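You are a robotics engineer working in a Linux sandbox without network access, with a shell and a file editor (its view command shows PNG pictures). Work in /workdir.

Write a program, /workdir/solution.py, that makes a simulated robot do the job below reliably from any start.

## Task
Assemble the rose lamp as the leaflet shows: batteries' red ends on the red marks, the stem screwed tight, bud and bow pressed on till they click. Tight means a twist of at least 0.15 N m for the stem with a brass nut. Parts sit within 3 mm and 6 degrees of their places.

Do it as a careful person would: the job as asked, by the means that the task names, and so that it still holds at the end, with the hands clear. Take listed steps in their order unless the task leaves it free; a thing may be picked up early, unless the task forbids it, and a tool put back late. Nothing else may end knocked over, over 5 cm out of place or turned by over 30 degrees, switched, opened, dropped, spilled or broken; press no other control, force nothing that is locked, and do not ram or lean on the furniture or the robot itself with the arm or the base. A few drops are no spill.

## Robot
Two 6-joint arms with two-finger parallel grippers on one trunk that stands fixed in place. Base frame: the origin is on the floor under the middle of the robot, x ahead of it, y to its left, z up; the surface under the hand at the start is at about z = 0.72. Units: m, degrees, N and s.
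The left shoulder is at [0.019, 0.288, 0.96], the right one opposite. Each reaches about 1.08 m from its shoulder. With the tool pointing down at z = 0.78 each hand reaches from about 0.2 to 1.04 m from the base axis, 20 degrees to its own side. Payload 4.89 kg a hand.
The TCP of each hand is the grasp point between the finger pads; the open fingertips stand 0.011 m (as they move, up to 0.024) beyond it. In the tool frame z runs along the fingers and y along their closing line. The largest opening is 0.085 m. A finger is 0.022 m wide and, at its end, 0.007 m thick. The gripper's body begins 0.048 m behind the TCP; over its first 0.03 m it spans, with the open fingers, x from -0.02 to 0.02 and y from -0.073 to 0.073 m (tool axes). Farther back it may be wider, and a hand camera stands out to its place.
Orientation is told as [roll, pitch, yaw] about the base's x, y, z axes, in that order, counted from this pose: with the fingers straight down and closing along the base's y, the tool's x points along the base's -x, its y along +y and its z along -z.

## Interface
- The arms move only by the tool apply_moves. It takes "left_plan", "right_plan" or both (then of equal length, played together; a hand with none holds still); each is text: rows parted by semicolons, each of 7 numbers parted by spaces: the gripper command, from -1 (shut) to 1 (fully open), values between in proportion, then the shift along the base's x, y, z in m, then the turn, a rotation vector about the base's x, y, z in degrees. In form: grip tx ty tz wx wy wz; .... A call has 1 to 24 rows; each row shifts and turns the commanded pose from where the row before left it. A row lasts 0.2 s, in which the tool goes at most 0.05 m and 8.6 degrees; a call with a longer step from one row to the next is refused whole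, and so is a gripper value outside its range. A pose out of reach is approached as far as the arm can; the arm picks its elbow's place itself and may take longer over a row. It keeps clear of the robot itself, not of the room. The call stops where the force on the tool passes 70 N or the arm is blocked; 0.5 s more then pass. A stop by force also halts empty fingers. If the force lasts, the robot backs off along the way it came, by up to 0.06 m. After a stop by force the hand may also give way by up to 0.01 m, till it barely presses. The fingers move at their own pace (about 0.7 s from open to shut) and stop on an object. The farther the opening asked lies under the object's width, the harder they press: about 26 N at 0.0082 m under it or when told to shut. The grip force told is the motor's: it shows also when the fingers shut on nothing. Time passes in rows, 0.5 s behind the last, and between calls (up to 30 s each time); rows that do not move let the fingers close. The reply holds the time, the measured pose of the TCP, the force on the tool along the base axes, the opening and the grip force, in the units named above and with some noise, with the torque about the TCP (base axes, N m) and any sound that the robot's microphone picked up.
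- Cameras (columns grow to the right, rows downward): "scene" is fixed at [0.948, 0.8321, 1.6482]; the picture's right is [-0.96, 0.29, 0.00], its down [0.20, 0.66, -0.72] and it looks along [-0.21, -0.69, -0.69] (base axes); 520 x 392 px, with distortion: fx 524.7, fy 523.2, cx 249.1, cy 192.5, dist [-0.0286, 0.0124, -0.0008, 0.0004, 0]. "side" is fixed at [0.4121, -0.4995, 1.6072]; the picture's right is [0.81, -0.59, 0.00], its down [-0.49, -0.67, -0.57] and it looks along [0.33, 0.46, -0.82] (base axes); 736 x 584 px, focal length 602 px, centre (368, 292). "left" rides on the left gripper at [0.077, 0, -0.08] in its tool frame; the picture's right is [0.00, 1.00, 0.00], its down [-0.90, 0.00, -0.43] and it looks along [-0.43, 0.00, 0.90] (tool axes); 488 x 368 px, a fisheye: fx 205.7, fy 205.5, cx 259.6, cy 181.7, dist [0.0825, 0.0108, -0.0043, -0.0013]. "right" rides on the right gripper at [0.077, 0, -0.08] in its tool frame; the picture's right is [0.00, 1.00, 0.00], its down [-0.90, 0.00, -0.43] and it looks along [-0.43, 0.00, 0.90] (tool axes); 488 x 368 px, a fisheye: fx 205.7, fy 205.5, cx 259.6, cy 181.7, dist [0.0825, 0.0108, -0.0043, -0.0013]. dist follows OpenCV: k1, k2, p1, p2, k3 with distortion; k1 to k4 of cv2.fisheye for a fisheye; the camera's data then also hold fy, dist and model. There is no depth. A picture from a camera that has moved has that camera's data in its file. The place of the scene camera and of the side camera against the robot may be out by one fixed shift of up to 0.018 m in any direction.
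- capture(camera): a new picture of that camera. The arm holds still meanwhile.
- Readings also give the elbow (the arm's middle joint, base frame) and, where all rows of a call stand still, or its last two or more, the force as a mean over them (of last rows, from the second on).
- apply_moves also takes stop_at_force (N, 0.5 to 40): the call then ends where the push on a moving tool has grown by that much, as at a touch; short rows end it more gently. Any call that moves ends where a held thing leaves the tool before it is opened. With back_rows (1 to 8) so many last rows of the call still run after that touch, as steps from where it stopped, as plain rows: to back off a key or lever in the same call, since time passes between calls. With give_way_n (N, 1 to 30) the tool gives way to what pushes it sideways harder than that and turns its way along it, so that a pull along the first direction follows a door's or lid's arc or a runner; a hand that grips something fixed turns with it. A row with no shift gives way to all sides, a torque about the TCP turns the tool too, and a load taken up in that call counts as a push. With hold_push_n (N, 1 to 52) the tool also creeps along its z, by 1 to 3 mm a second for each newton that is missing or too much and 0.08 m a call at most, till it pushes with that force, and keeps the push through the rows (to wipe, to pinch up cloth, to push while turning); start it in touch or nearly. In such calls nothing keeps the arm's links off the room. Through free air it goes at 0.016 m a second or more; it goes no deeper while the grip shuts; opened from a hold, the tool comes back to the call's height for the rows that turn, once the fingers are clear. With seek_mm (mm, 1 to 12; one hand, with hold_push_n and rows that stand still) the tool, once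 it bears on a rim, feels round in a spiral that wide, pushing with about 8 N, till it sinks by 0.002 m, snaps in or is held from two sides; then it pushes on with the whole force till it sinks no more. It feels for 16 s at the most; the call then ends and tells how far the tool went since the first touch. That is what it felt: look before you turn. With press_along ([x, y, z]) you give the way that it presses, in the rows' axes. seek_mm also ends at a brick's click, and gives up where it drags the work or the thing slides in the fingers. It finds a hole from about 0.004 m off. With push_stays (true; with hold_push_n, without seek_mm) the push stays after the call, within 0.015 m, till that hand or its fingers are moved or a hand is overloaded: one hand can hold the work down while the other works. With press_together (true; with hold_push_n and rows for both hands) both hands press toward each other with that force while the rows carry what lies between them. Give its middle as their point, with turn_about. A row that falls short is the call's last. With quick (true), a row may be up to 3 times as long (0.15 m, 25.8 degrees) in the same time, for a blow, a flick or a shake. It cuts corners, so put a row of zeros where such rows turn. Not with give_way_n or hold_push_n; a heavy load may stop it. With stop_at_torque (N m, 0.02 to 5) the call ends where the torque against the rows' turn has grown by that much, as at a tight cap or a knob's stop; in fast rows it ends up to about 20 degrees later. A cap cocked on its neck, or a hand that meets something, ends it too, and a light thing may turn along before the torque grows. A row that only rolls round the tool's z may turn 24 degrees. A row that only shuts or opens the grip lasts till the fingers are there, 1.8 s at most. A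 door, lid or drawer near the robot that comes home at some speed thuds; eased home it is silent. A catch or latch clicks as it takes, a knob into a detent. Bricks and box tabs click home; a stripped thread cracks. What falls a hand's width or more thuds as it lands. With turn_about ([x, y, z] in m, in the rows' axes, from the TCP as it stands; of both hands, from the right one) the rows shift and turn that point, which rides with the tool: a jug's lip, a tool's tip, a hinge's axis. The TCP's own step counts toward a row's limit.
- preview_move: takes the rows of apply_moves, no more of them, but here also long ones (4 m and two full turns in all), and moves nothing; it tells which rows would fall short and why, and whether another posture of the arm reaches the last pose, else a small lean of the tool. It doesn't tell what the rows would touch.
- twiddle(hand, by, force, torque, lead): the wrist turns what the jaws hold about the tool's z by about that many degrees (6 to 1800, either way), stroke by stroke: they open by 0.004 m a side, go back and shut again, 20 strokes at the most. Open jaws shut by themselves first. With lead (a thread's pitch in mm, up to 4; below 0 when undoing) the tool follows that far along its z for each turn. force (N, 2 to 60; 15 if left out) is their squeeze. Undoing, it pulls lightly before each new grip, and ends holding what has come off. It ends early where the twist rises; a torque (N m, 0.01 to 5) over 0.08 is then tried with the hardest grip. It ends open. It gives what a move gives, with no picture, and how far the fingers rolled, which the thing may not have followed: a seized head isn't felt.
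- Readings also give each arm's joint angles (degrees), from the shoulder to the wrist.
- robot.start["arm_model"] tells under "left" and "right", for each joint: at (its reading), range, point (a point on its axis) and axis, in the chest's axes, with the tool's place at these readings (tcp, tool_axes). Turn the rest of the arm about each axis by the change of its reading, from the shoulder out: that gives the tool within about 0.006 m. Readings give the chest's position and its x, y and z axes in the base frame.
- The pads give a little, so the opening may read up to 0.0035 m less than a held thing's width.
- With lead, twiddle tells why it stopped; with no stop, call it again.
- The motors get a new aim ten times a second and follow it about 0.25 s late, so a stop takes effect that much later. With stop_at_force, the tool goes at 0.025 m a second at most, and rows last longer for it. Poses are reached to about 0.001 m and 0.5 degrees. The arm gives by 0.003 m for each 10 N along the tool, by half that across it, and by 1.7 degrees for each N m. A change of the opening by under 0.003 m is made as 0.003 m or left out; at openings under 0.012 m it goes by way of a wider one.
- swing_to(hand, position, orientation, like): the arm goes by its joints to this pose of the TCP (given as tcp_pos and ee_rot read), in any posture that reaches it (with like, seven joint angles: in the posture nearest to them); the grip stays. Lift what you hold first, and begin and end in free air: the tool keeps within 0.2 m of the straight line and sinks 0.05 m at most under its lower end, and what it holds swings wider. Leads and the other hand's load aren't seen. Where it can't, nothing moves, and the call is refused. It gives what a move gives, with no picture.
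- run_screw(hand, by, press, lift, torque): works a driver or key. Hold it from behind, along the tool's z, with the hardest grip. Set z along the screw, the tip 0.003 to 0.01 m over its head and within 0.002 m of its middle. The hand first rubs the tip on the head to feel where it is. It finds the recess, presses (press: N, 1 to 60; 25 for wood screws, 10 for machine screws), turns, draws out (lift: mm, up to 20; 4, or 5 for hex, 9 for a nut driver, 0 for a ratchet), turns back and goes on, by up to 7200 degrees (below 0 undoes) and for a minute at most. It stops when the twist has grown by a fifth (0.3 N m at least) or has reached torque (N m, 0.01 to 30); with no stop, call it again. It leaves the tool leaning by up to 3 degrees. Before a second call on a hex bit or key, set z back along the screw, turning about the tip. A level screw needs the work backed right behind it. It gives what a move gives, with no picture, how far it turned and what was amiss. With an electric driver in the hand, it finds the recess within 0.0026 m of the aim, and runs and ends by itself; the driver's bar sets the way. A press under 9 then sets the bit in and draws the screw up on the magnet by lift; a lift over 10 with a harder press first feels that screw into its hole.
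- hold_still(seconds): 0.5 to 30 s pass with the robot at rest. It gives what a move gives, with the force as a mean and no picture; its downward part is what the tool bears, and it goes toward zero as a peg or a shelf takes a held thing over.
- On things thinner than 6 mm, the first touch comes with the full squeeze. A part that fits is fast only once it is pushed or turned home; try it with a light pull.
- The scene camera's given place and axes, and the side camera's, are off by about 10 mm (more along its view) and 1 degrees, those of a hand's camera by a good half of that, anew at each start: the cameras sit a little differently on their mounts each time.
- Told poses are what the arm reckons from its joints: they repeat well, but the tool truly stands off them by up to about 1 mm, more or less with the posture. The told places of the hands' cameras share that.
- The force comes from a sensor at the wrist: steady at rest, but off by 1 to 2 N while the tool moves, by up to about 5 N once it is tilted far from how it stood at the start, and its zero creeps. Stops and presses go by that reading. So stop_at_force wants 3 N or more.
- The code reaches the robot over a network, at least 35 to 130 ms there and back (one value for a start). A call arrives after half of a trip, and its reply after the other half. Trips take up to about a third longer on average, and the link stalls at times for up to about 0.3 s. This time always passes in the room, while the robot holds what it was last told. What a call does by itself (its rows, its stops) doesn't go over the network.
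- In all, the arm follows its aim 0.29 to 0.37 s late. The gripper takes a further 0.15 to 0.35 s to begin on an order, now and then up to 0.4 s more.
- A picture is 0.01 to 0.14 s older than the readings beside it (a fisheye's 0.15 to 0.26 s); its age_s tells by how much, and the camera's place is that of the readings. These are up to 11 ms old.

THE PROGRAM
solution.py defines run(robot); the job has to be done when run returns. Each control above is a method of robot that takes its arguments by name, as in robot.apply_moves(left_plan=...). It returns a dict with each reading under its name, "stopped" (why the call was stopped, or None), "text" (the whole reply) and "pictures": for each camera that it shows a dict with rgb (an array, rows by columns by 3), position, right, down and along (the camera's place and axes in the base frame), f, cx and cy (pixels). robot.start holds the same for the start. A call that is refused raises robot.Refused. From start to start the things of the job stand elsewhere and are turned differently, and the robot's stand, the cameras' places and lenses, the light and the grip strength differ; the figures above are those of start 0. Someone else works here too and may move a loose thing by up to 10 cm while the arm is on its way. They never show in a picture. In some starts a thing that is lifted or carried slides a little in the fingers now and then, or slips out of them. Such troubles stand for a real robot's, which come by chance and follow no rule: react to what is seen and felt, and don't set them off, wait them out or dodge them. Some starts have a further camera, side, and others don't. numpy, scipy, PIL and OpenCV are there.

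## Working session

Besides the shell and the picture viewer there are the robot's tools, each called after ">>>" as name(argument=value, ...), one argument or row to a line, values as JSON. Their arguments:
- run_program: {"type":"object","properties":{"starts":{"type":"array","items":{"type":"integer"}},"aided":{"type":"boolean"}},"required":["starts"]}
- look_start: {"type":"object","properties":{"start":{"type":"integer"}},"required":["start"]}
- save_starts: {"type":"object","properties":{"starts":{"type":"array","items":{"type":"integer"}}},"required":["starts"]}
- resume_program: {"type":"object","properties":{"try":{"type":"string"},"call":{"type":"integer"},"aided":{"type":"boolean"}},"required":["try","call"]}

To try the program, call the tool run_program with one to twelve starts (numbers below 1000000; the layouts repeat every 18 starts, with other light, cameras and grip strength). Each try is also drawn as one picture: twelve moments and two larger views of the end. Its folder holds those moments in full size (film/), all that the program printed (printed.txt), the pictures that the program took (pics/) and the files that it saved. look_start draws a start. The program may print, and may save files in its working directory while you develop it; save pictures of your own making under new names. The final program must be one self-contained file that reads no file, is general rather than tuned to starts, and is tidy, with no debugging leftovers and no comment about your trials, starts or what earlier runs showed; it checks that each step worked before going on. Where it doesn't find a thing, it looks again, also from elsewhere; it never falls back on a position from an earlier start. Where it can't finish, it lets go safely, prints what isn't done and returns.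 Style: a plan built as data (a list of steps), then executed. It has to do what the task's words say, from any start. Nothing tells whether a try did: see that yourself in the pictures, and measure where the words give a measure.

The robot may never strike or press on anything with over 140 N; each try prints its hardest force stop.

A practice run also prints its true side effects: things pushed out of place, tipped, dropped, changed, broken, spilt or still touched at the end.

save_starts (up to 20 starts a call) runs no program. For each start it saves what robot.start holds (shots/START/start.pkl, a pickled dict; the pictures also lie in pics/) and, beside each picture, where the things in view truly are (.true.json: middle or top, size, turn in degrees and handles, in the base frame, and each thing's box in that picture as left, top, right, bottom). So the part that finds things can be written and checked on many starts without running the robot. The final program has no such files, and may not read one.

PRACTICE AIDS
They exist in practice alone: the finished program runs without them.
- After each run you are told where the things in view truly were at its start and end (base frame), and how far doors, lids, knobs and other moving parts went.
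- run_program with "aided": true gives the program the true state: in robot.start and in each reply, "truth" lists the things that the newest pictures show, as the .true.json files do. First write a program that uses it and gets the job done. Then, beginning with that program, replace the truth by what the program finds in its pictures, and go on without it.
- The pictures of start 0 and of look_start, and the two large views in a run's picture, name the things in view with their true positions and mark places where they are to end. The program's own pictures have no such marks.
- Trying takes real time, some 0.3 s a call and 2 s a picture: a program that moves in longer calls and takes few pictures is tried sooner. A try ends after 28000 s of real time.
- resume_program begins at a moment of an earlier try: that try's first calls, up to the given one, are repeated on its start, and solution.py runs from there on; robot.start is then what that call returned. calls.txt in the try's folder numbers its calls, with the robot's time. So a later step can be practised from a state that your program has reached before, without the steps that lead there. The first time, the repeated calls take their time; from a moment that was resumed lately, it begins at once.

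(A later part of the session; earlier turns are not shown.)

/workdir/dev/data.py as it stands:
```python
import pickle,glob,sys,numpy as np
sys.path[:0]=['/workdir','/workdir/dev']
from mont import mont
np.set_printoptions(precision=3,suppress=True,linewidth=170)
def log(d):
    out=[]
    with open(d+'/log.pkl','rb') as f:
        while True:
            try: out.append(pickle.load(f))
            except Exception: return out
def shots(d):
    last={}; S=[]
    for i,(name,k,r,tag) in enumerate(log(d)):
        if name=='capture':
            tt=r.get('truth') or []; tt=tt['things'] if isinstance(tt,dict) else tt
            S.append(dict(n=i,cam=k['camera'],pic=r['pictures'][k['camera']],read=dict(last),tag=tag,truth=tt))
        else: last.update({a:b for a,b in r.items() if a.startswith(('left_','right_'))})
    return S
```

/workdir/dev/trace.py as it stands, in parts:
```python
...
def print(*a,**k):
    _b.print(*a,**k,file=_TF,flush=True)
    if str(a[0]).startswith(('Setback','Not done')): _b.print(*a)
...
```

>>> run_program(
  starts=[0,1,5,6,11],
  aided=true,
)

```text
start 0: the program ran to its end; ended at 988 s after 518 calls; force stops 0; side effects: rl cell2 on the floor; picture: runs/037_start0/film.png
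truly, at the start (base frame, m): round lamp base middle [0.739, -0.134, 0.745], turned -94.0 degrees; white battery with a red end middle [0.591, -0.124, 0.731], turned 165.0 degrees; white battery with a red end middle [0.592, -0.008, 0.727], turned -127.0 degrees; moss green cover middle [0.79, -0.287, 0.729], turned -92.0 degrees; sleeve with two leaves middle [0.69, 0.044, 0.747], turned -87.0 degrees; pale green calyx middle [0.661, -0.297, 0.728], turned -4.0 degrees; wide red petal cup middle [0.897, 0.222, 0.737], turned 121.0 degrees; narrow pink petal cup middle [0.765, 0.06, 0.749], turned -144.0 degrees; clear dome middle [0.664, -0.4, 0.813], turned -89.0 degrees; stem with a brass nut middle [0.847, -0.149, 0.728], turned -46.0 degrees; cream light bud middle [0.631, -0.274, 0.729], turned 118.0 degrees; purple rosette bow middle [0.78, -0.391, 0.732], turned -119.0 degrees; gold grooved post middle [0.735, 0.255, 0.812], turned -180.0 degrees; yellow posy middle [0.68, 0.255, 0.754], turned -90.0 degrees; white name card middle [0.62, 0.295, 0.745], turned -90.0 degrees; gold grooved post middle [0.735, 0.335, 0.812], turned -180.0 degrees
truly, at the end (base frame, m): round lamp base middle [0.739, -0.135, 0.745], turned -95.0 degrees; white battery with a red end middle [0.711, -0.133, 0.735], turned -95.0 degrees; moss green cover middle [0.79, -0.287, 0.729], turned -92.0 degrees; sleeve with two leaves middle [0.69, 0.044, 0.747], turned -87.0 degrees; pale green calyx middle [0.661, -0.297, 0.728], turned -4.0 degrees; wide red petal cup middle [0.897, 0.222, 0.737], turned 121.0 degrees; narrow pink petal cup middle [0.765, 0.06, 0.749], turned -144.0 degrees; clear dome middle [0.664, -0.4, 0.813], turned -89.0 degrees; stem with a brass nut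 middle [0.847, -0.149, 0.728], turned -46.0 degrees; cream light bud middle [0.631, -0.274, 0.729], turned 118.0 degrees; purple rosette bow middle [0.78, -0.391, 0.732], turned -119.0 degrees; pink flower crown middle [0.62, 0.5, 0.751], turned -90.0 degrees; white name card middle [0.62, 0.295, 0.745], turned -90.0 degrees; yellow posy middle [0.68, 0.335, 0.754], turned -90.0 degrees; folded teal t-shirt middle [0.7, -0.622, 0.751], turned -89.0 degrees; gold grooved post middle [0.735, 0.335, 0.812], turned -180.0 degrees
Setback at 'lay in the first battery': the first battery has slid in the fingers.
Setback at 'lay in the first battery': the first battery has slid in the fingers.
Setback at 'lay in the second battery': the second battery is not home.
Setback at 'lay in the second battery': the second battery was not found.
Setback at 'lay in the second battery': the second battery has moved.
Setback at 'lay in the second battery': the second battery was not found.
Setback at 'lay in the second battery': something is in the way of the second battery.
Setback at 'lay in the second battery': the second battery was not found.
Not done: lay in the second battery; put the cover in; screw the stem on; tighten the stem; slide the leaf sleeve on; slide the calyx on; slide the red cup on; slide the pink cup on; press the bud on; put the dome on; press the bow on.

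start 1: the program ran to its end; ended at 1667 s after 898 calls; force stops 1, the hardest at 70 N; side effects: none; picture: runs/037_start1/film.png
truly, at the start (base frame, m): round lamp base middle [0.78, -0.03, 0.745], turned -87.0 degrees; white battery with a red end middle [0.893, -0.006, 0.727], turned 34.0 degrees; white battery with a red end middle [0.667, -0.176, 0.727], turned -86.0 degrees; moss green cover middle [0.848, -0.21, 0.729], turned -92.0 degrees; sleeve with two leaves middle [0.66, 0.089, 0.737], turned -160.0 degrees; pale green calyx middle [0.825, 0.113, 0.738], turned 31.0 degrees; wide red petal cup middle [1.005, 0.325, 0.737], turned -145.0 degrees; narrow pink petal cup middle [0.792, 0.223, 0.749], turned -5.0 degrees; clear dome middle [0.714, -0.289, 0.813], turned -94.0 degrees; stem with a brass nut middle [0.657, 0.26, 0.729], turned 177.0 degrees; cream light bud middle [0.731, 0.172, 0.739], turned -94.0 degrees; purple rosette bow middle [0.747, -0.149, 0.732], turned -65.0 degrees; yellow posy middle [0.73, 0.355, 0.754], turned -90.0 degrees; gold grooved post middle [0.785, 0.355, 0.812], turned -180.0 degrees; white name card middle [0.67, 0.395, 0.745], turned -90.0 degrees; yellow posy middle [0.73, 0.435, 0.754], turned -90.0 degrees
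truly, at the end (base frame, m): round lamp base middle [0.778, -0.028, 0.745], turned -97.0 degrees; white battery with a red end middle [0.806, -0.031, 0.735], turned 83.0 degrees; white battery with a red end middle [0.751, -0.024, 0.735], turned -97.0 degrees; moss green cover middle [0.778, -0.027, 0.752], turned -87.0 degrees; sleeve with two leaves middle [0.778, -0.027, 0.791], turned -178.0 degrees; pale green calyx middle [0.78, -0.027, 0.816], turned 17.0 degrees; wide red petal cup middle [0.778, -0.027, 0.839], turned -111.0 degrees; narrow pink petal cup middle [0.792, 0.223, 0.749], turned -5.0 degrees; clear dome middle [0.714, -0.289, 0.813], turned -94.0 degrees; stem with a brass nut middle [0.778, -0.028, 0.803], turned 117.0 degrees; cream light bud middle [0.731, 0.172, 0.739], turned -94.0 degrees; purple rosette bow middle [0.747, -0.149, 0.732], turned -65.0 degrees; pink flower crown middle [0.67, 0.6, 0.751], turned -90.0 degrees; white name card middle [0.67, 0.395, 0.745], turned -90.0 degrees; yellow posy middle [0.73, 0.435, 0.754], turned -90.0 degrees; folded teal t-shirt middle [0.75, -0.522, 0.751], turned -89.0 degrees
Setback at 'lay in the second battery': the second battery has slid in the fingers.
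Setback at 'slide the red cup on': the lamp is not in sight.
Setback at 'slide the red cup on': the lamp is not in sight.
Setback at 'slide the red cup on': the lamp is not in sight.
Setback at 'slide the red cup on': the lamp is not in sight.
Setback at 'slide the red cup on': the lamp is not in sight.
Setback at 'slide the red cup on': the lamp is not in sight.
Not done: slide the red cup on; slide the pink cup on; press the bud on; put the dome on; press the bow on.

start 5: the program ran to its end; ended at 1793 s after 922 calls; force stops 0; side effects: none; picture: runs/037_start5/film.png
truly, at the start (base frame, m): round lamp base middle [0.764, -0.031, 0.745], turned -85.0 degrees; white battery with a red end middle [0.689, -0.047, 0.727], turned -105.0 degrees; white battery with a red end middle [0.843, 0.084, 0.727], turned 85.0 degrees; moss green cover middle [0.754, -0.284, 0.729], turned -20.0 degrees; sleeve with two leaves middle [0.593, 0.077, 0.737], turned -109.0 degrees; pale green calyx middle [0.65, 0.077, 0.729], turned 101.0 degrees; wide red petal cup middle [0.936, 0.322, 0.737], turned 166.0 degrees; narrow pink petal cup middle [0.606, 0.274, 0.739], turned -9.0 degrees; clear dome middle [0.61, -0.29, 0.813], turned -93.0 degrees; stem with a brass nut middle [0.755, 0.12, 0.738], turned 177.0 degrees; cream light bud middle [0.832, 0.211, 0.729], turned -29.0 degrees; purple rosette bow middle [0.632, -0.182, 0.732], turned -20.0 degrees; gold grooved post middle [0.735, 0.355, 0.812], turned -180.0 degrees; yellow posy middle [0.68, 0.355, 0.754], turned -90.0 degrees; gold grooved post middle [0.735, 0.435, 0.812], turned -180.0 degrees; white name card middle [0.62, 0.395, 0.745], turned -90.0 degrees
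truly, at the end (base frame, m): round lamp base middle [0.765, -0.032, 0.745], turned -97.0 degrees; white battery with a red end middle [0.793, -0.035, 0.735], turned 83.0 degrees; white battery with a red end middle [0.737, -0.029, 0.735], turned -97.0 degrees; moss green cover middle [0.766, -0.032, 0.752], turned -20.0 degrees; sleeve with two leaves middle [0.765, -0.032, 0.791], turned -130.0 degrees; pale green calyx middle [0.765, -0.03, 0.816], turned 87.0 degrees; wide red petal cup middle [0.765, -0.032, 0.839], turned 143.0 degrees; narrow pink petal cup middle [0.606, 0.274, 0.739], turned -9.0 degrees; clear dome middle [0.61, -0.29, 0.813], turned -93.0 degrees; stem with a brass nut middle [0.765, -0.032, 0.803], turned 157.0 degrees; cream light bud middle [0.832, 0.211, 0.729], turned -29.0 degrees; purple rosette bow middle [0.632, -0.182, 0.732], turned -20.0 degrees; pink flower crown middle [0.62, 0.6, 0.751], turned -90.0 degrees; white name card middle [0.62, 0.395, 0.745], turned -90.0 degrees; yellow posy middle [0.68, 0.435, 0.754], turned -90.0 degrees; folded teal t-shirt middle [0.7, -0.522, 0.751], turned -89.0 degrees
Setback at 'slide the red cup on': the lamp is not in sight.
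Setback at 'slide the red cup on': the lamp is not in sight.
Setback at 'slide the red cup on': the lamp is not in sight.
Setback at 'slide the red cup on': the lamp is not in sight.
Setback at 'slide the red cup on': the lamp is not in sight.
Setback at 'slide the red cup on': the lamp is not in sight.
Not done: slide the red cup on; slide the pink cup on; press the bud on; put the dome on; press the bow on.

start 6: the program ran to its end; ended at 1904 s after 957 calls; force stops 0; side effects: none; picture: runs/037_start6/film.png
truly, at the start (base frame, m): round lamp base middle [0.751, -0.001, 0.745], turned -69.0 degrees; white battery with a red end middle [0.69, -0.046, 0.727], turned 99.0 degrees; white battery with a red end middle [0.62, 0.168, 0.727], turned 151.0 degrees; moss green cover middle [0.799, -0.176, 0.729], turned -89.0 degrees; sleeve with two leaves middle [0.582, 0.043, 0.737], turned -93.0 degrees; pale green calyx middle [0.738, 0.144, 0.738], turned 126.0 degrees; wide red petal cup middle [0.885, 0.312, 0.737], turned 136.0 degrees; narrow pink petal cup middle [0.801, 0.322, 0.739], turned 170.0 degrees; clear dome middle [0.653, -0.293, 0.813], turned 120.0 degrees; stem with a brass nut middle [0.6, 0.213, 0.728], turned 169.0 degrees; cream light bud middle [0.825, 0.118, 0.729], turned 43.0 degrees; purple rosette bow middle [0.689, -0.15, 0.732], turned -63.0 degrees; gold grooved post middle [0.735, 0.355, 0.812], turned -180.0 degrees; yellow posy middle [0.68, 0.355, 0.754], turned -90.0 degrees; white name card middle [0.62, 0.395, 0.745], turned -90.0 degrees; gold grooved post middle [0.735, 0.435, 0.812], turned -180.0 degrees
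truly, at the end (base frame, m): round lamp base middle [0.751, -0.002, 0.745], turned -74.0 degrees; white battery with a red end middle [0.724, -0.009, 0.735], turned -74.0 degrees; white battery with a red end middle [0.778, 0.006, 0.735], turned 106.0 degrees; moss green cover middle [0.752, -0.001, 0.752], turned -79.0 degrees; sleeve with two leaves middle [0.751, -0.002, 0.791], turned -58.0 degrees; pale green calyx middle [0.75, 0.0, 0.816], turned 101.0 degrees; wide red petal cup middle [0.751, -0.002, 0.839], turned 116.0 degrees; narrow pink petal cup middle [0.801, 0.322, 0.739], turned 170.0 degrees; clear dome middle [0.653, -0.293, 0.813], turned 120.0 degrees; stem with a brass nut middle [0.751, -0.002, 0.803], turned -26.0 degrees; cream light bud middle [0.825, 0.118, 0.729], turned 43.0 degrees; purple rosette bow middle [0.689, -0.15, 0.732], turned -63.0 degrees; pink flower crown middle [0.62, 0.6, 0.751], turned -90.0 degrees; white name card middle [0.62, 0.395, 0.745], turned -90.0 degrees; yellow posy middle [0.68, 0.435, 0.754], turned -90.0 degrees; folded teal t-shirt middle [0.7, -0.522, 0.751], turned -89.0 degrees
Setback at 'lay in the first battery': the first battery slipped out of the fingers.
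Setback at 'slide the leaf sleeve on': the fingers did not close well on the leaf sleeve.
Setback at 'slide the leaf sleeve on': the fingers did not close well on the leaf sleeve.
Setback at 'slide the leaf sleeve on': the fingers did not close well on the leaf sleeve.
Setback at 'slide the red cup on': the lamp is not in sight.
Setback at 'slide the red cup on': the lamp is not in sight.
Setback at 'slide the red cup on': the lamp is not in sight.
Setback at 'slide the red cup on': the lamp is not in sight.
Setback at 'slide the red cup on': the lamp is not in sight.
Setback at 'slide the red cup on': the lamp is not in sight.
Not done: slide the red cup on; slide the pink cup on; press the bud on; put the dome on; press the bow on.

start 11: the program ran to its end; ended at 1816 s after 937 calls; force stops 0; side effects: none; picture: runs/037_start11/film.png
truly, at the start (base frame, m): round lamp base middle [0.881, -0.101, 0.745], turned -91.0 degrees; white battery with a red end middle [0.681, -0.002, 0.727], turned -76.0 degrees; white battery with a red end middle [0.78, -0.03, 0.727], turned -134.0 degrees; moss green cover middle [0.895, -0.25, 0.729], turned -90.0 degrees; sleeve with two leaves middle [0.791, 0.096, 0.747], turned 118.0 degrees; pale green calyx middle [0.691, 0.169, 0.728], turned 154.0 degrees; wide red petal cup middle [0.875, 0.153, 0.747], turned 149.0 degrees; narrow pink petal cup middle [0.709, 0.078, 0.739], turned 132.0 degrees; clear dome middle [0.756, -0.317, 0.813], turned 168.0 degrees; stem with a brass nut middle [0.89, 0.278, 0.728], turned 177.0 degrees; cream light bud middle [0.763, 0.22, 0.739], turned -88.0 degrees; purple rosette bow middle [0.774, -0.166, 0.732], turned 85.0 degrees; gold grooved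 post middle [0.835, 0.305, 0.812], turned -180.0 degrees; gold grooved post middle [0.835, 0.385, 0.812], turned -180.0 degrees; yellow posy middle [0.78, 0.305, 0.754], turned -90.0 degrees; yellow posy middle [0.78, 0.385, 0.754], turned -90.0 degrees
truly, at the end (base frame, m): round lamp base middle [0.88, -0.103, 0.745], turned -99.0 degrees; white battery with a red end middle [0.853, -0.098, 0.735], turned -99.0 degrees; white battery with a red end middle [0.908, -0.107, 0.735], turned 81.0 degrees; moss green cover middle [0.881, -0.103, 0.752], turned -125.0 degrees; sleeve with two leaves middle [0.88, -0.103, 0.791], turned 110.0 degrees; pale green calyx middle [0.879, -0.102, 0.816], turned 160.0 degrees; wide red petal cup middle [0.88, -0.103, 0.839], turned 72.0 degrees; narrow pink petal cup middle [0.709, 0.078, 0.739], turned 132.0 degrees; clear dome middle [0.756, -0.317, 0.813], turned 168.0 degrees; stem with a brass nut middle [0.88, -0.103, 0.803], turned 149.0 degrees; cream light bud middle [0.763, 0.22, 0.739], turned -88.0 degrees; purple rosette bow middle [0.774, -0.166, 0.732], turned 85.0 degrees; pink flower crown middle [0.72, 0.55, 0.751], turned -90.0 degrees; white name card middle [0.72, 0.345, 0.745], turned -90.0 degrees; yellow posy middle [0.78, 0.385, 0.754], turned -90.0 degrees
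Setback at 'screw the stem on': something is in the way of the stem.
Setback at 'slide the red cup on': the lamp is not in sight.
Setback at 'slide the red cup on': the lamp is not in sight.
Setback at 'slide the red cup on': the lamp is not in sight.
Setback at 'slide the red cup on': the lamp is not in sight.
Setback at 'slide the red cup on': the lamp is not in sight.
Setback at 'slide the red cup on': the lamp is not in sight.
Not done: slide the red cup on; slide the pink cup on; press the bud on; put the dome on; press the bow on.
```

```bash
cd /workdir; X='held\|==\|sight base.*a 0...$' W=190 ./tl 037_start0 "find the parts" | awk '!/feel True/ {c=0} !/feel True/ || c++<3' | head -70; echo -----; grep -h ">>" runs/037_start{1,5,6,11}/trace.txt | grep -v "fingers rolled: 715" | cut -c1-260
```

```text
Done: find the parts.
 73 locate first battery [ 0.5914 -0.1239 0.731 ] tilt 11 | err [0.4 0.1 0. ] 10 yaw 164.7/165.0
 73 grasp left relay lean 0 tilt 21 open 0.030 roll -22 cost 0.20
 87 took 0.014 seen-hold [-0.5 0.8 0.2]
 92 feel True [0.9 0.7 5.5] [0.3 0.8 0.4]
 95 put [ 0.672 -0.218 0.82 ] tilt 10
 106 locate first battery [ 0.6759 -0.2177 0.7267] tilt 0 | err [ 0.9 0.3 -0.3] 0 yaw 179.6/180.0
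 106 grasp right direct tilt 0 open 0.030 roll 7 cost 0.20
 118 took 0.014 seen-hold [-0.2 0.3 0. ]
 121 sight base [ 0.7393 -0.1342 0.745 ] tilt 0 | err [ 0.3 -0.2 0. ] 0 cam [ 0. -0. 0.19] a 0.73 drift [ 0.9 -3.1 -0. ] 
Setback at 'lay in the first battery': the first battery has slid in the fingers.
 126 feel True [ 0.2 -0.2 5.1] [ 0.7 -0.4 0.7]
 128 put [ 0.695 -0.237 0.818] tilt 0
 140 locate first battery [ 0.6959 -0.2366 0.7267] tilt 0 | err [-0.1 0.4 -0.3] 0 yaw -179.5/-180.0
 140 grasp right direct tilt 0 open 0.030 roll 4 cost 0.20
 152 took 0.014 seen-hold [-0.3 0.3 -0. ]
 155 sight base [ 0.7394 -0.1343 0.745 ] tilt 0 | err [ 0.4 -0.3 0. ] 0 cam [-0. -0. 0.19] a 0.76 drift [ 0.9 -3.1 -0. ] 
Setback at 'lay in the first battery': the first battery has slid in the fingers.
 160 feel True [-0.7 0.5 5.3] [ 0. -0.7 1. ]
 162 put [ 0.694 -0.236 0.818] tilt 0
 174 locate first battery [ 0.6951 -0.2359 0.7267] tilt 0 | err [ 0.1 0.1 -0.3] 0 yaw -179.2/-179.0
 174 grasp right direct tilt 0 open 0.030 roll 4 cost 0.00
 186 took 0.014 seen-hold [-0.5 -0.5 -0. ]
 189 sight base [ 0.7395 -0.1339 0.745 ] tilt 0 | err [0.5 0.1 0. ] 0 cam [ 0. -0. 0.19] a 0.75 drift [0.1 0.3 0. ] 
 196 feel True [-0.4 -0.1 4.7] [0. 0.1 0.9]
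 211 feel True [0.4 0.2 4.5] [0.4 0.3 1.9]
 212 secure True excess -0.5
Done: lay in the first battery.
 227 locate second battery [ 0.5919 -0.0081 0.7267] tilt 0 | err [-0.1 -0.1 -0.3] 0 yaw -126.8/-127.0
 227 grasp right direct tilt 0 open 0.030 roll -27 cost 0.01
 239 took 0.014 seen-hold [-1.1 -0.4 -0. ]
 242 sight base [ 0.739 -0.1338 0.745 ] tilt 0 | err [0. 0.2 0. ] 0 cam [ 0. -0. 0.19] a 0.78 drift [ 0.4 -0.8 0. ] 
 249 feel True [0.2 0. 4.9] [ 0.7 -0.4 1. ]
 264 feel True [ 0.4 -0.3 5.1] [ 0.1 0.2 -0.5]
 265 secure True excess 0.1
Setback at 'lay in the second battery': the second battery is not home.
 280 feel False [-0.1 0.2 -0.1] [0.9 0. 0.3]
 281 secure False excess -5.1
Setback at 'lay in the second battery': the second battery was not found.
 >> 327 612.2 ['heard: thud, thud, thud']
 >> 328 613.4 ['heard: thud']
 354 survey missing []
 372 locate second battery [ 0.7672 -0.1378 0.7267] tilt 0 | err [56.2 -4.8 -8.3] 0 yaw 85.1/-95.0
 372 grasp right relay lean 0 tilt 30 open 0.058 roll 18 cost 11.10
Setback at 'lay in the second battery': the second battery has moved.
 394 feel False [ 0.6 0.7 -0.1] [ 0.3 0.2 -0.1]
 395 secure False excess -5.1
Setback at 'lay in the second battery': the second battery was not found.
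 467 survey missing []
 476 locate second battery [ 0.7671 -0.1382 0.7267] tilt 0 | err [56.1 -5.2 -8.3] 0 yaw 85.1/-95.0
 476 grasp left relay lean 0 tilt 30 open 0.058 roll 154 cost 11.32
 487 feel True [-0.7 0.1 4.3] [0.6 2.1 1.4]
Setback at 'lay in the second battery': something is in the way of the second battery.
 506 feel False [ 0.1 0.4 -1. ] [-0.1 -0.1 -0.1]
 507 secure False excess -6.0
Setback at 'lay in the second battery': the second battery was not found.
Not done: lay in the second battery; put the cover in; screw the stem on; tighten the stem; slide the leaf sleeve on; slide the calyx on; slide the red cup on; slide the pink cup on; press t
-----
  >> 539 1111.7 ['stopped in row 21 (right hand): the force on the tool passed its limit at 70 N (the readings are from after the stop); the commanded pose is now the m']
  >> 341 820.3 ['fingers rolled: 686.0']
```

```bash
cd /workdir && X='held\|==' W=330 ./tl 037_start6 "Done: screw" | head -75
```

```text
Done: screw the stem on.
 357 sight cover [0.751 0.0003 0.7516] tilt 0 | err [ 0. 0.3 -0.4] 0 cam [-0. 0. 0.18] a 0.76
 361 feel False [ 0.1 -0.3 -1.4] [-1.5 1.1 -0.9]
[8:-0.03][2:0.01][2:-0.00][2:-0.01][2:-0.01][2:0.03][2:0.07][2:0.11][2:0.17][2:0.19][2:0.12][2:0.27] 398 sight cover [0.7517 0.0002 0.7516] tilt 0 | err [-0.3 0.2 -0.4] 0 cam [-0. 0. 0.18] a 0.78
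 405 feel True [-0.3 -0.7 4.3] [-1. 0.8 0.4]
 406 secure True excess -0.7
Done: tighten the stem.
 415 locate leaf sleeve [0.5821 0.0435 0.737 ] tilt 0 | err [0.1 0.5 0. ] 0
 415 grasp right direct tilt 0 open 0.030 roll -57 cost 0.03
Setback at 'slide the leaf sleeve on': the fingers did not close well on the leaf sleeve.
 440 locate leaf sleeve [0.5817 0.0446 0.737 ] tilt 0 | err [-0.3 0.6 0. ] 0
 440 grasp left direct tilt 0 open 0.030 roll 60 cost 0.03
Setback at 'slide the leaf sleeve on': the fingers did not close well on the leaf sleeve.
 460 locate leaf sleeve [0.5813 0.0451 0.737 ] tilt 0 | err [0.3 0.1 0. ] 0
 460 grasp right direct tilt 0 open 0.030 roll -75 cost 0.05
Setback at 'slide the leaf sleeve on': the fingers did not close well on the leaf sleeve.
 483 locate leaf sleeve [0.5817 0.0464 0.737 ] tilt 0 | err [-0.3 0.4 0. ] 0
 483 grasp left direct tilt 0 open 0.030 roll 42 cost 0.25
 495 took 0.0136 seen-hold [0.4 1.2 0. ]
 498 sight cover [0.7515 0.0002 0.7516] tilt 0 | err [-0.5 0.2 -0.4] 0 cam [-0. 0. 0.18] a 0.81 drift [-0.4 -0.1 0. ] 
 503 feel True [ 0.3 -0.2 69.7] [-0.9 1.4 -0.1]
 508 feel True [ 0.1 0.6 68. ] [-2.4 3.2 -1.1]
 513 feel True [ 0.4 0.3 59.1] [-1.3 1.2 0.1]
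 518 feel True [ 0.4 -0.2 58.9] [-0.7 0.1 -1.6]
 523 feel True [-0.3 -0.1 59.2] [-0.7 1.5 -0.3]
 528 feel True [-0.3 -0.2 59.2] [-1.6 1.4 -0.9]
 533 feel True [-0.1 0. 59.3] [-1.4 0.6 -0.1]
 538 sight cover [ 0.7512 -0.001 0.7516] tilt 0 | err [-0.8 0. -0.4] 0 cam [-0. 0.01 0.18] a 0.66
 547 feel True [-0. -0.4 3.6] [-0.7 1.2 1.4]
 548 secure True excess -1.4
Done: slide the leaf sleeve on.
 557 locate calyx [0.7397 0.1428 0.7375] tilt 0 | err [ 1.7 -1.2 -0.5] 0
 557 grasp left relay lean 0 tilt 0 open 0.062 roll 6 cost 0.00
 569 took 0.0459 seen-hold [-0.6 -0.3 -0. ]
 574 feel True [-0.1 0.4 5.1] [-0.8 1.5 1.1]
 576 put [ 0.773 -0.141 0.815] tilt 0
 588 locate calyx [ 0.7737 -0.141 0.7275] tilt 0 | err [ 0.7 -2. -0.5] 0
 588 grasp left direct tilt 0 open 0.062 roll 13 cost 0.00
 603 took 0.0459 seen-hold [-0.1 -0.4 -0. ]
 606 sight cover [ 0.7512 -0.0011 0.7516] tilt 0 | err [-0.8 -0.1 -0.4] 0 cam [-0. 0. 0.18] a 0.74 drift [ 0.5 -0.2 -0. ] 
 611 feel True [-0.2 -0.1 34.8] [-1.1 1. -1.1]
 617 feel True [-0.1 -0.2 2.7] [-0.8 1.1 -0.3]
 622 sight cover [ 0.7511 -0.0012 0.7516] tilt 0 | err [-0.9 -0.2 -0.4] 0 cam [-0. 0. 0.18] a 0.68
 630 feel True [0.5 0. 2.9] [-1.7 0.8 0.6]
 631 secure True excess -2.1
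Done: slide the calyx on.
 640 locate red cup [0.8848 0.3128 0.7373] tilt 0 | err [-0.2 0.8 0.3] 0
 640 grasp left direct tilt 0 open 0.070 roll -63 cost 0.24
 653 took 0.0512 seen-hold [ 0.5 0.4 -0. ]
 656 sight cover [ 0.7515 -0.0013 0.7516] tilt 0 | err [-0.5 -0.3 -0.4] 0 cam [-0. -0. 0.18] a 0.75 drift [-0.1 -0.3 0. ] 
 662 feel True [0. 0.2 4.5] [-0.9 1.5 -0.1]
Setback at 'slide the red cup on': the lamp is not in sight.
Setback at 'slide the red cup on': the lamp is not in sight.
Setback at 'slide the red cup on': the lamp is not in sight.
Setback at 'slide the red cup on': the lamp is not in sight.
Setback at 'slide the red cup on': the lamp is not in sight.
Setback at 'slide the red cup on': the lamp is not in sight.
Not done: slide the red cup on; slide the pink cup on; press the bud on; put the dome on; press the bow on.
```

```bash
cd /workdir && export OMP_NUM_THREADS=1; cat > dev/calls.py <<'E'
from lab import *
L=log('runs/'+sys.argv[1]); h=sys.argv[2]; key=sys.argv[5] if len(sys.argv)>5 else None
for i in range(int(sys.argv[3]),int(sys.argv[4])+1):
    name,k,r,tag=L[i]
    if name=='capture': continue
    tt=r.get('truth') or []; tt=tt['things'] if isinstance(tt,dict) else tt
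    print(i,name[:2],tag.split('/')[-1][:5],*r[h+'_tcp_pos'],'|',*np.round(r[h+'_ee_rot']).astype(int),'F',*r[h+'_ft_force'],'o',r[h+'_opening'],r[h+'_finger_force'],*[f"{t['centre']} y{t['yaw']:.0f} t{t['tilt']}" for t in tt if key and key in t['name']])
E
./py dev/calls.py 037_start0 right 249 270 battery; ./py dev/calls.py 037_start1 right 530 542 brass;  X='held\|==' W=200 ./tl 037_start1 "Done: tighten" "Done: slide the calyx" | head -20
```

```text
249 ap feel 0.767 -0.1362 0.7556 | 0 0 -94 F 0.7 -0.4 1.0 o 0.014 25.8 [0.711, -0.132, 0.735] y-94 t0 [0.767, -0.135, 0.735] y86 t0
250 ap carry 0.7673 -0.1363 0.7563 | 0 0 -94 F 0.5 -0.1 1.9 o 0.014 1.6 [0.711, -0.132, 0.735] y-94 t0 [0.767, -0.136, 0.735] y86 t0
251 ap carry 0.7668 -0.1367 0.8049 | 0 0 -94 F 1.4 -0.7 -0.5 o 0.014 1.9 [0.711, -0.132, 0.735] y-94 t0 [0.767, -0.136, 0.784] y86 t0
252 ap carry 0.7667 -0.1365 0.8056 | 0 0 -94 F 1.4 -0.2 -0.9 o 0.014 1.7 [0.711, -0.132, 0.735] y-94 t0 [0.767, -0.136, 0.784] y86 t0
253 ap sight 0.7197 -0.2077 0.8303 | 0 0 -105 F 0.7 0.1 -0.4 o 0.014 1.5 [0.711, -0.132, 0.735] y-94 t0 [0.72, -0.207, 0.809] y75 t0
254 ho sight 0.7197 -0.2076 0.8303 | 0 0 -105 F 0.5 0.3 -0.4 o 0.014 1.8 [0.711, -0.132, 0.735] y-94 t0 [0.72, -0.207, 0.809] y75 t0
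256 ap secur 0.7197 -0.2076 0.8302 | 0 0 -105 F 0.7 0.2 -0.5 o 0.014 23.8 [0.711, -0.132, 0.735] y-94 t0 [0.72, -0.207, 0.809] y75 t0
257 ap secur 0.759 -0.1504 0.8342 | 0 0 49 F 0.9 -0.2 -0.5 o 0.014 24.5 [0.711, -0.132, 0.735] y-94 t0 [0.759, -0.151, 0.813] y-131 t1
258 ap secur 0.7679 -0.1379 0.8357 | 0 0 84 F 0.6 -0.7 -0.2 o 0.014 24.1 [0.711, -0.132, 0.735] y-94 t0 [0.768, -0.139, 0.815] y-96 t1
259 ap secur 0.7672 -0.1366 0.8359 | 0 0 84 F 0.3 -0.6 0.1 o 0.014 24.3 [0.711, -0.132, 0.735] y-94 t0 [0.767, -0.137, 0.815] y-96 t1
260 ap secur 0.7672 -0.1364 0.8368 | 0 0 84 F 0.1 0.1 -0.9 o 0.014 23.9 [0.711, -0.132, 0.735] y-94 t0 [0.767, -0.137, 0.815] y-96 t0
261 ap secur 0.767 -0.1373 0.8356 | 0 0 84 F 0.1 0.1 -1.1 o 0.014 24.2 [0.711, -0.132, 0.735] y-94 t0 [0.767, -0.138, 0.814] y-96 t0
262 ap feel 0.767 -0.1375 0.8115 | 0 0 84 F 0.3 0.2 -0.2 o 0.014 24.2 [0.711, -0.132, 0.735] y-94 t0 [0.767, -0.138, 0.79] y-96 t0
263 ap feel 0.7675 -0.1374 0.7877 | 0 0 84 F 1.1 -0.5 0.4 o 0.014 23.6 [0.711, -0.132, 0.735] y-94 t0 [0.768, -0.138, 0.767] y-96 t0
264 ap feel 0.7676 -0.1372 0.7661 | 0 0 84 F 0.1 0.2 -0.5 o 0.014 24.8 [0.711, -0.133, 0.735] y-95 t0 [0.768, -0.138, 0.745] y-96 t0
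265 ap secur 0.7674 -0.1371 0.8363 | 0 0 84 F 0.9 0.1 -1.1 o 0.014 24.1 [0.711, -0.133, 0.735] y-95 t0 [0.767, -0.138, 0.815] y-96 t0
266 ap sight 0.7393 -0.0572 0.83 | 0 0 90 F 1.0 -0.2 -0.4 o 0.014 23.8 [0.711, -0.133, 0.735] y-95 t0 [0.739, -0.058, 0.809] y-90 t1
267 ho sight 0.7394 -0.0573 0.83 | 0 0 90 F 1.0 -0.1 -0.4 o 0.014 24.0 [0.711, -0.133, 0.735] y-95 t0 [0.739, -0.058, 0.809] y-90 t1
269 ap sight 0.7388 -0.0582 0.8298 | 0 0 90 F 0.8 0.1 -0.1 o 0.014 24.0 [0.711, -0.133, 0.735] y-95 t0 [0.739, -0.059, 0.809] y-90 t1
270 ho sight 0.7388 -0.0582 0.8297 | 0 0 90 F 0.8 0.0 0.1 o 0.014 24.3 [0.711, -0.133, 0.735] y-95 t0 [0.739, -0.059, 0.809] y-90 t1
530 ho sight 0.8531 -0.008 0.8382 | 0 0 15 F 0.4 -0.2 0.3 o 0.0543 0.0 [0.778, -0.028, 0.803] y117 t0
532 ap secur 0.8531 -0.008 0.8382 | 0 0 15 F 0.3 -0.1 0.3 o 0.0119 0.2 [0.778, -0.028, 0.803] y117 t0
533 ap secur 0.7781 -0.028 0.9116 | 0 0 15 F 0.7 0.0 0.4 o 0.0119 0.0 [0.778, -0.028, 0.803] y117 t0
534 ap secur 0.7781 -0.0278 0.9127 | 0 0 15 F 0.5 0.0 0.2 o 0.0119 0.0 [0.778, -0.028, 0.803] y117 t0
535 ap secur 0.779 -0.0281 0.9117 | 0 0 15 F 0.1 0.3 0.3 o 0.0119 0.1 [0.778, -0.028, 0.803] y117 t0
536 ap secur 0.7781 -0.0277 0.9129 | 0 0 15 F 0.2 0.1 -0.2 o 0.0119 0.1 [0.778, -0.028, 0.803] y117 t0
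537 ap feel 0.7782 -0.0276 0.8884 | 0 0 15 F 0.1 0.1 0.8 o 0.0119 0.0 [0.778, -0.028, 0.803] y117 t0
538 ap feel 0.7784 -0.0275 0.8642 | 0 0 15 F 0.1 0.2 0.4 o 0.0119 0.1 [0.778, -0.028, 0.803] y117 t0
539 ap feel 0.7777 -0.0274 0.8466 | 0 0 15 F 0.2 -0.1 1.3 o 0.0119 0.1 [0.778, -0.028, 0.803] y117 t0
540 ap secur 0.7778 -0.0274 0.9114 | 0 0 15 F 0.3 0.1 0.0 o 0.0119 0.0 [0.778, -0.028, 0.803] y117 t0
541 ap locat 0.42 -0.4992 0.9993 | 0 0 0 F 0.4 0.4 0.3 o 0.0119 0.0 [0.778, -0.028, 0.803] y117 t0
542 ap locat 0.4201 -0.4991 0.9992 | 0 0 0 F 0.7 0.2 0.3 o 0.0119 0.1 [0.778, -0.028, 0.803] y117 t0
Done: tighten the stem.
 400 locate leaf sleeve [0.6602 0.0891 0.737 ] tilt 0 | err [0.2 0.1 0. ] 0
 400 grasp right direct tilt 0 open 0.030 roll 10 cost 0.00
 414 took 0.014 seen-hold [-0.9 0.3 0. ]
 417 sight cover [ 0.7797 -0.0287 0.7519] tilt 0 | err [ 0.7 -0.7 -0.1] 0 cam [0. 0. 0.18] a 0.78 drift [ 0.2 -1. -0. ] 
 422 feel True [-0.1 -0.7 69.7] [ 0.5 -0.9 1.3]
 427 feel True [ 0.1 -0.1 59.2] [ 0.2 -0.5 0.9]
 430 feel True [-0.1 0. 59.3] [ 0.3 -0.5 0.6]
 435 feel True [-0.1 0. 59.2] [ 0.5 -0.3 1. ]
 440 feel True [-0.1 -0.2 59.3] [0.2 0.2 0.3]
 445 feel True [ 0. 0.2 59.1] [-0.1 0.2 0.7]
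 450 feel True [-0.3 0.2 59.1] [-0.3 0.1 0.2]
 455 sight cover [ 0.7784 -0.0279 0.7519] tilt 0 | err [ 0.4 -0.9 -0.1] 0 cam [0. 0. 0.18] a 0.70
 464 feel True [0.4 0. 4.8] [0. 0.1 1.8]
 465 secure True excess -0.2
Done: slide the leaf sleeve on.
 477 locate calyx [0.8236 0.1123 0.7378] tilt 0 | err [-1.4 -0.7 -0.2] 0
 477 grasp left relay lean 0 tilt 0 open 0.062 roll -8 cost 0.00
 489 took 0.0459 seen-hold [ 0.3 -1.2 0. ]
 494 feel True [ 0.1 -0. 5.3] [ 0.3 0. -0.1]
```

```bash
cd /workdir && export OMP_NUM_THREADS=1; ./py dev/calls.py 037_start6 right 423 426 sleeve; ./py dev/calls.py 037_start6 left 448 450 sleeve; grep -B3 "has slid" runs/037_start1/trace.txt | cut -c1-200; ./py - <<'E'
from lab import *
L=log('runs/037_start1'); print([x for x in L[539][2]['text'].split('\n') if not x.startswith(('left','chest'))])
print(L[464][2]['stopped'])
E
grep -h "^\[8" runs/037_start*/trace.txt | cut -c1-200; grep -h "secure\|^Done" runs/037_start{1,5,6,11}/trace.txt | awk '/secure/{printf "%s ",$5} /find the/{print ""}'; echo; grep -h "drift" runs/037_start{1,5,6,11}/trace.txt | sed 's/.*drift//' | tr -d '\n' | tr -s ' '; echo; grep -B4 -A3 "in the way" runs/037_start11/trace.txt | cut -c1-150; tail -2 runs/037_start11/trace.txt | cut -c1-100
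```

```text
423 ho take 0.5819 0.0439 0.8088 | 0 0 88 F 0.5 0.1 0.5 o 0.0301 0.2 [0.582, 0.043, 0.737] y-93 t0
425 ap feel 0.5817 0.0434 0.7629 | 0 0 88 F 0.6 0.3 0.6 o 0.0301 0.0 [0.582, 0.043, 0.737] y-93 t0
426 ap take 0.5818 0.0435 0.7633 | 0 0 88 F 0.2 0.1 2.5 o 0.0112 40.1 [0.582, 0.045, 0.737] y-84 t1
448 ap feel 0.5816 0.0441 0.7631 | 0 0 -83 F -0.9 0.9 -0.4 o 0.0301 0.1 [0.582, 0.044, 0.737] y-84 t0
449 ap take 0.5816 0.044 0.7635 | 0 0 -84 F -0.2 0.8 0.5 o 0.0109 40.5 [0.581, 0.045, 0.737] y-75 t1
450 ap take 0.5813 0.044 0.7625 | 0 0 -84 F -0.5 0.6 -0.4 o 0.0301 0.0 [0.581, 0.045, 0.737] y-75 t0
    137 took 0.014 seen-hold [-1.9  0.4  0.3]
    140 sight base [ 0.7801 -0.0311  0.745 ] tilt 0 | err [ 1.1 -1.1  0. ] true tilt 0 yaw 91.4/-87.0 cam [-0.03 -0.01  0.19] a 0.86 drift [ 1.2 -0.2 -0.2] 
          held second battery [0.8311 0.0066 0.8219] tilt 0 | err [ 0.1 -0.4 -0.1] true tilt 0 yaw 33.9/34.0
Setback at 'lay in the second battery': the second battery has slid in the fingers.
['time: 1111.7', 'right_tcp_pos: [0.7777, -0.0274, 0.8466]', 'right_ee_rot: [0.2, 0.1, 15.1]', 'right_ft_force: [0.2, -0.1, 1.3]', 'right_moment: [0.0, 0.04, -0.02]', 'right_opening: 0.0119', 'right_finger_force: 0.1', 'right_joint angles: [19.2, 52.5, 0.0, 56.8, 109.2, 89.8, 4.1]', 'right_elbow: [0.3759, -0.3022, 1.2181]', "right joints allow a turn about the tool's z of: [170.0, -180.0]", 'stops so far: 1, the hardest at 70 N', 'stopped in row 21 (right hand): the force on the tool passed its limit at 70 N (the readings are from after the stop); the commanded pose is now the measured one']
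stopped in row 10 (right hand): the force on the tool changed by as much as was asked; the commanded pose now lies on the row's line, as far along as the tool got
[8:-0.00][2:0.04][2:0.02][2:-0.01][2:0.01][2:0.02][2:0.01][2:0.03][2:0.09][2:0.11][2:0.15][2:0.16][2:0.21][2:0.23][2:0.22]    380 sight cover [ 0.7797 -0.0287  0.7519] tilt 0 | err [ 0.7 -0.7 -0.1] tr
[8:-0.05][2:-0.01][2:-0.00][2:0.04][2:0.05][2:0.11][2:0.08][2:0.12][2:0.16][2:0.20]    398 sight cover [ 0.88   -0.1036  0.7518] tilt 0 | err [ 0.  -1.6 -0.2] true tilt 0 cam [-0.    0.    0.18] a 0.6
[8:0.00][2:0.02][2:0.00][2:0.05][2:0.04][2:0.02][2:0.02][2:0.01][2:0.04][2:0.03][2:0.03][2:-0.01][2:0.06][2:0.09][2:0.15][2:0.21][2:0.20][2:0.22][2:0.24]    400 sight cover [ 0.7636 -0.0298  0.7512] t
[8:-0.03][2:0.01][2:-0.00][2:-0.01][2:-0.01][2:0.03][2:0.07][2:0.11][2:0.17][2:0.19][2:0.12][2:0.27]    398 sight cover [0.7517 0.0002 0.7516] tilt 0 | err [-0.3  0.2 -0.4] true tilt 0 cam [-0.    0. 

-0.0 0.1 -0.1 -0.4 -0.3 -0.2 -0.9 
-0.6 -0.4 -0.8 -0.6 -1.2 -1.8 -1.3 
-0.4 -0.6 -0.4 -0.7 -0.7 -1.4 -2.1 
0.2 0.1 -0.2 -0.2 -0.4 -1.4 -1.3 
 [ 0.1 0.1 -0. ] [ 1.2 -0.2 -0.2] [ 0.2 -0.7 0. ] [-0.7 0.3 0. ] [-0.7 -0.1 0. ] [ 0.2 -1. -0. ] [-0.1 0.2 0. ] [-0.2 -0.4 -0. ] [-0. -0.1 0. ] [ 0.8 0.1 -0. ] [-0.2 -0.1 -0. ] [ 0.3 0.2 -0. ] [-0.4 -0.2 -0. ] [0.2 0.1 0. ] [-0.1 -0.1 0. ] [ 0.7 -0.1 -0. ] [ 0.7 -0.4 0. ] [-0.1 0.2 0. ] [ 0.1 0.2 -0. ] [-0.4 -0.1 0. ] [ 0.5 -0.2 -0. ] [-0.1 -0.3 0. ] [ 0. -0.5 -0. ] [-0.2 -0.2 0. ] [-0. -0.4 0. ] [ 0.8 -0.9 0. ] [-0. 0.4 -0. ] [-0.3 -0.2 0. ] [-0.7 0.5 0. ] 
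Done: put the cover in.
    226 locate stem [0.8897 0.2779 0.7286] tilt 98 | err [-0.3 -0.1  0.6] true tilt 98
    226 grasp left relay lean 98 tilt 22 open 0.023 roll -51 cost 0.62
    234 feel True [ 0.3 -0.4  5.2] [0.1 0.  0.5]
Setback at 'screw the stem on': something is in the way of the stem.
    244 locate stem [0.8903 0.2787 0.7287] tilt 98 | err [-0.7 -0.3  0.7] true tilt 98
    244 grasp left relay lean 98 tilt 22 open 0.023 roll 130 cost 0.76
    252 feel True [-0.3 -0.4 -1.1] [ 0.7 -0.2  1.3]
    935 == t 1807.0 real 1723 cpu 54
Not done: slide the red cup on; slide the pink cup on; press the bud on; put the dome on; press the 
```

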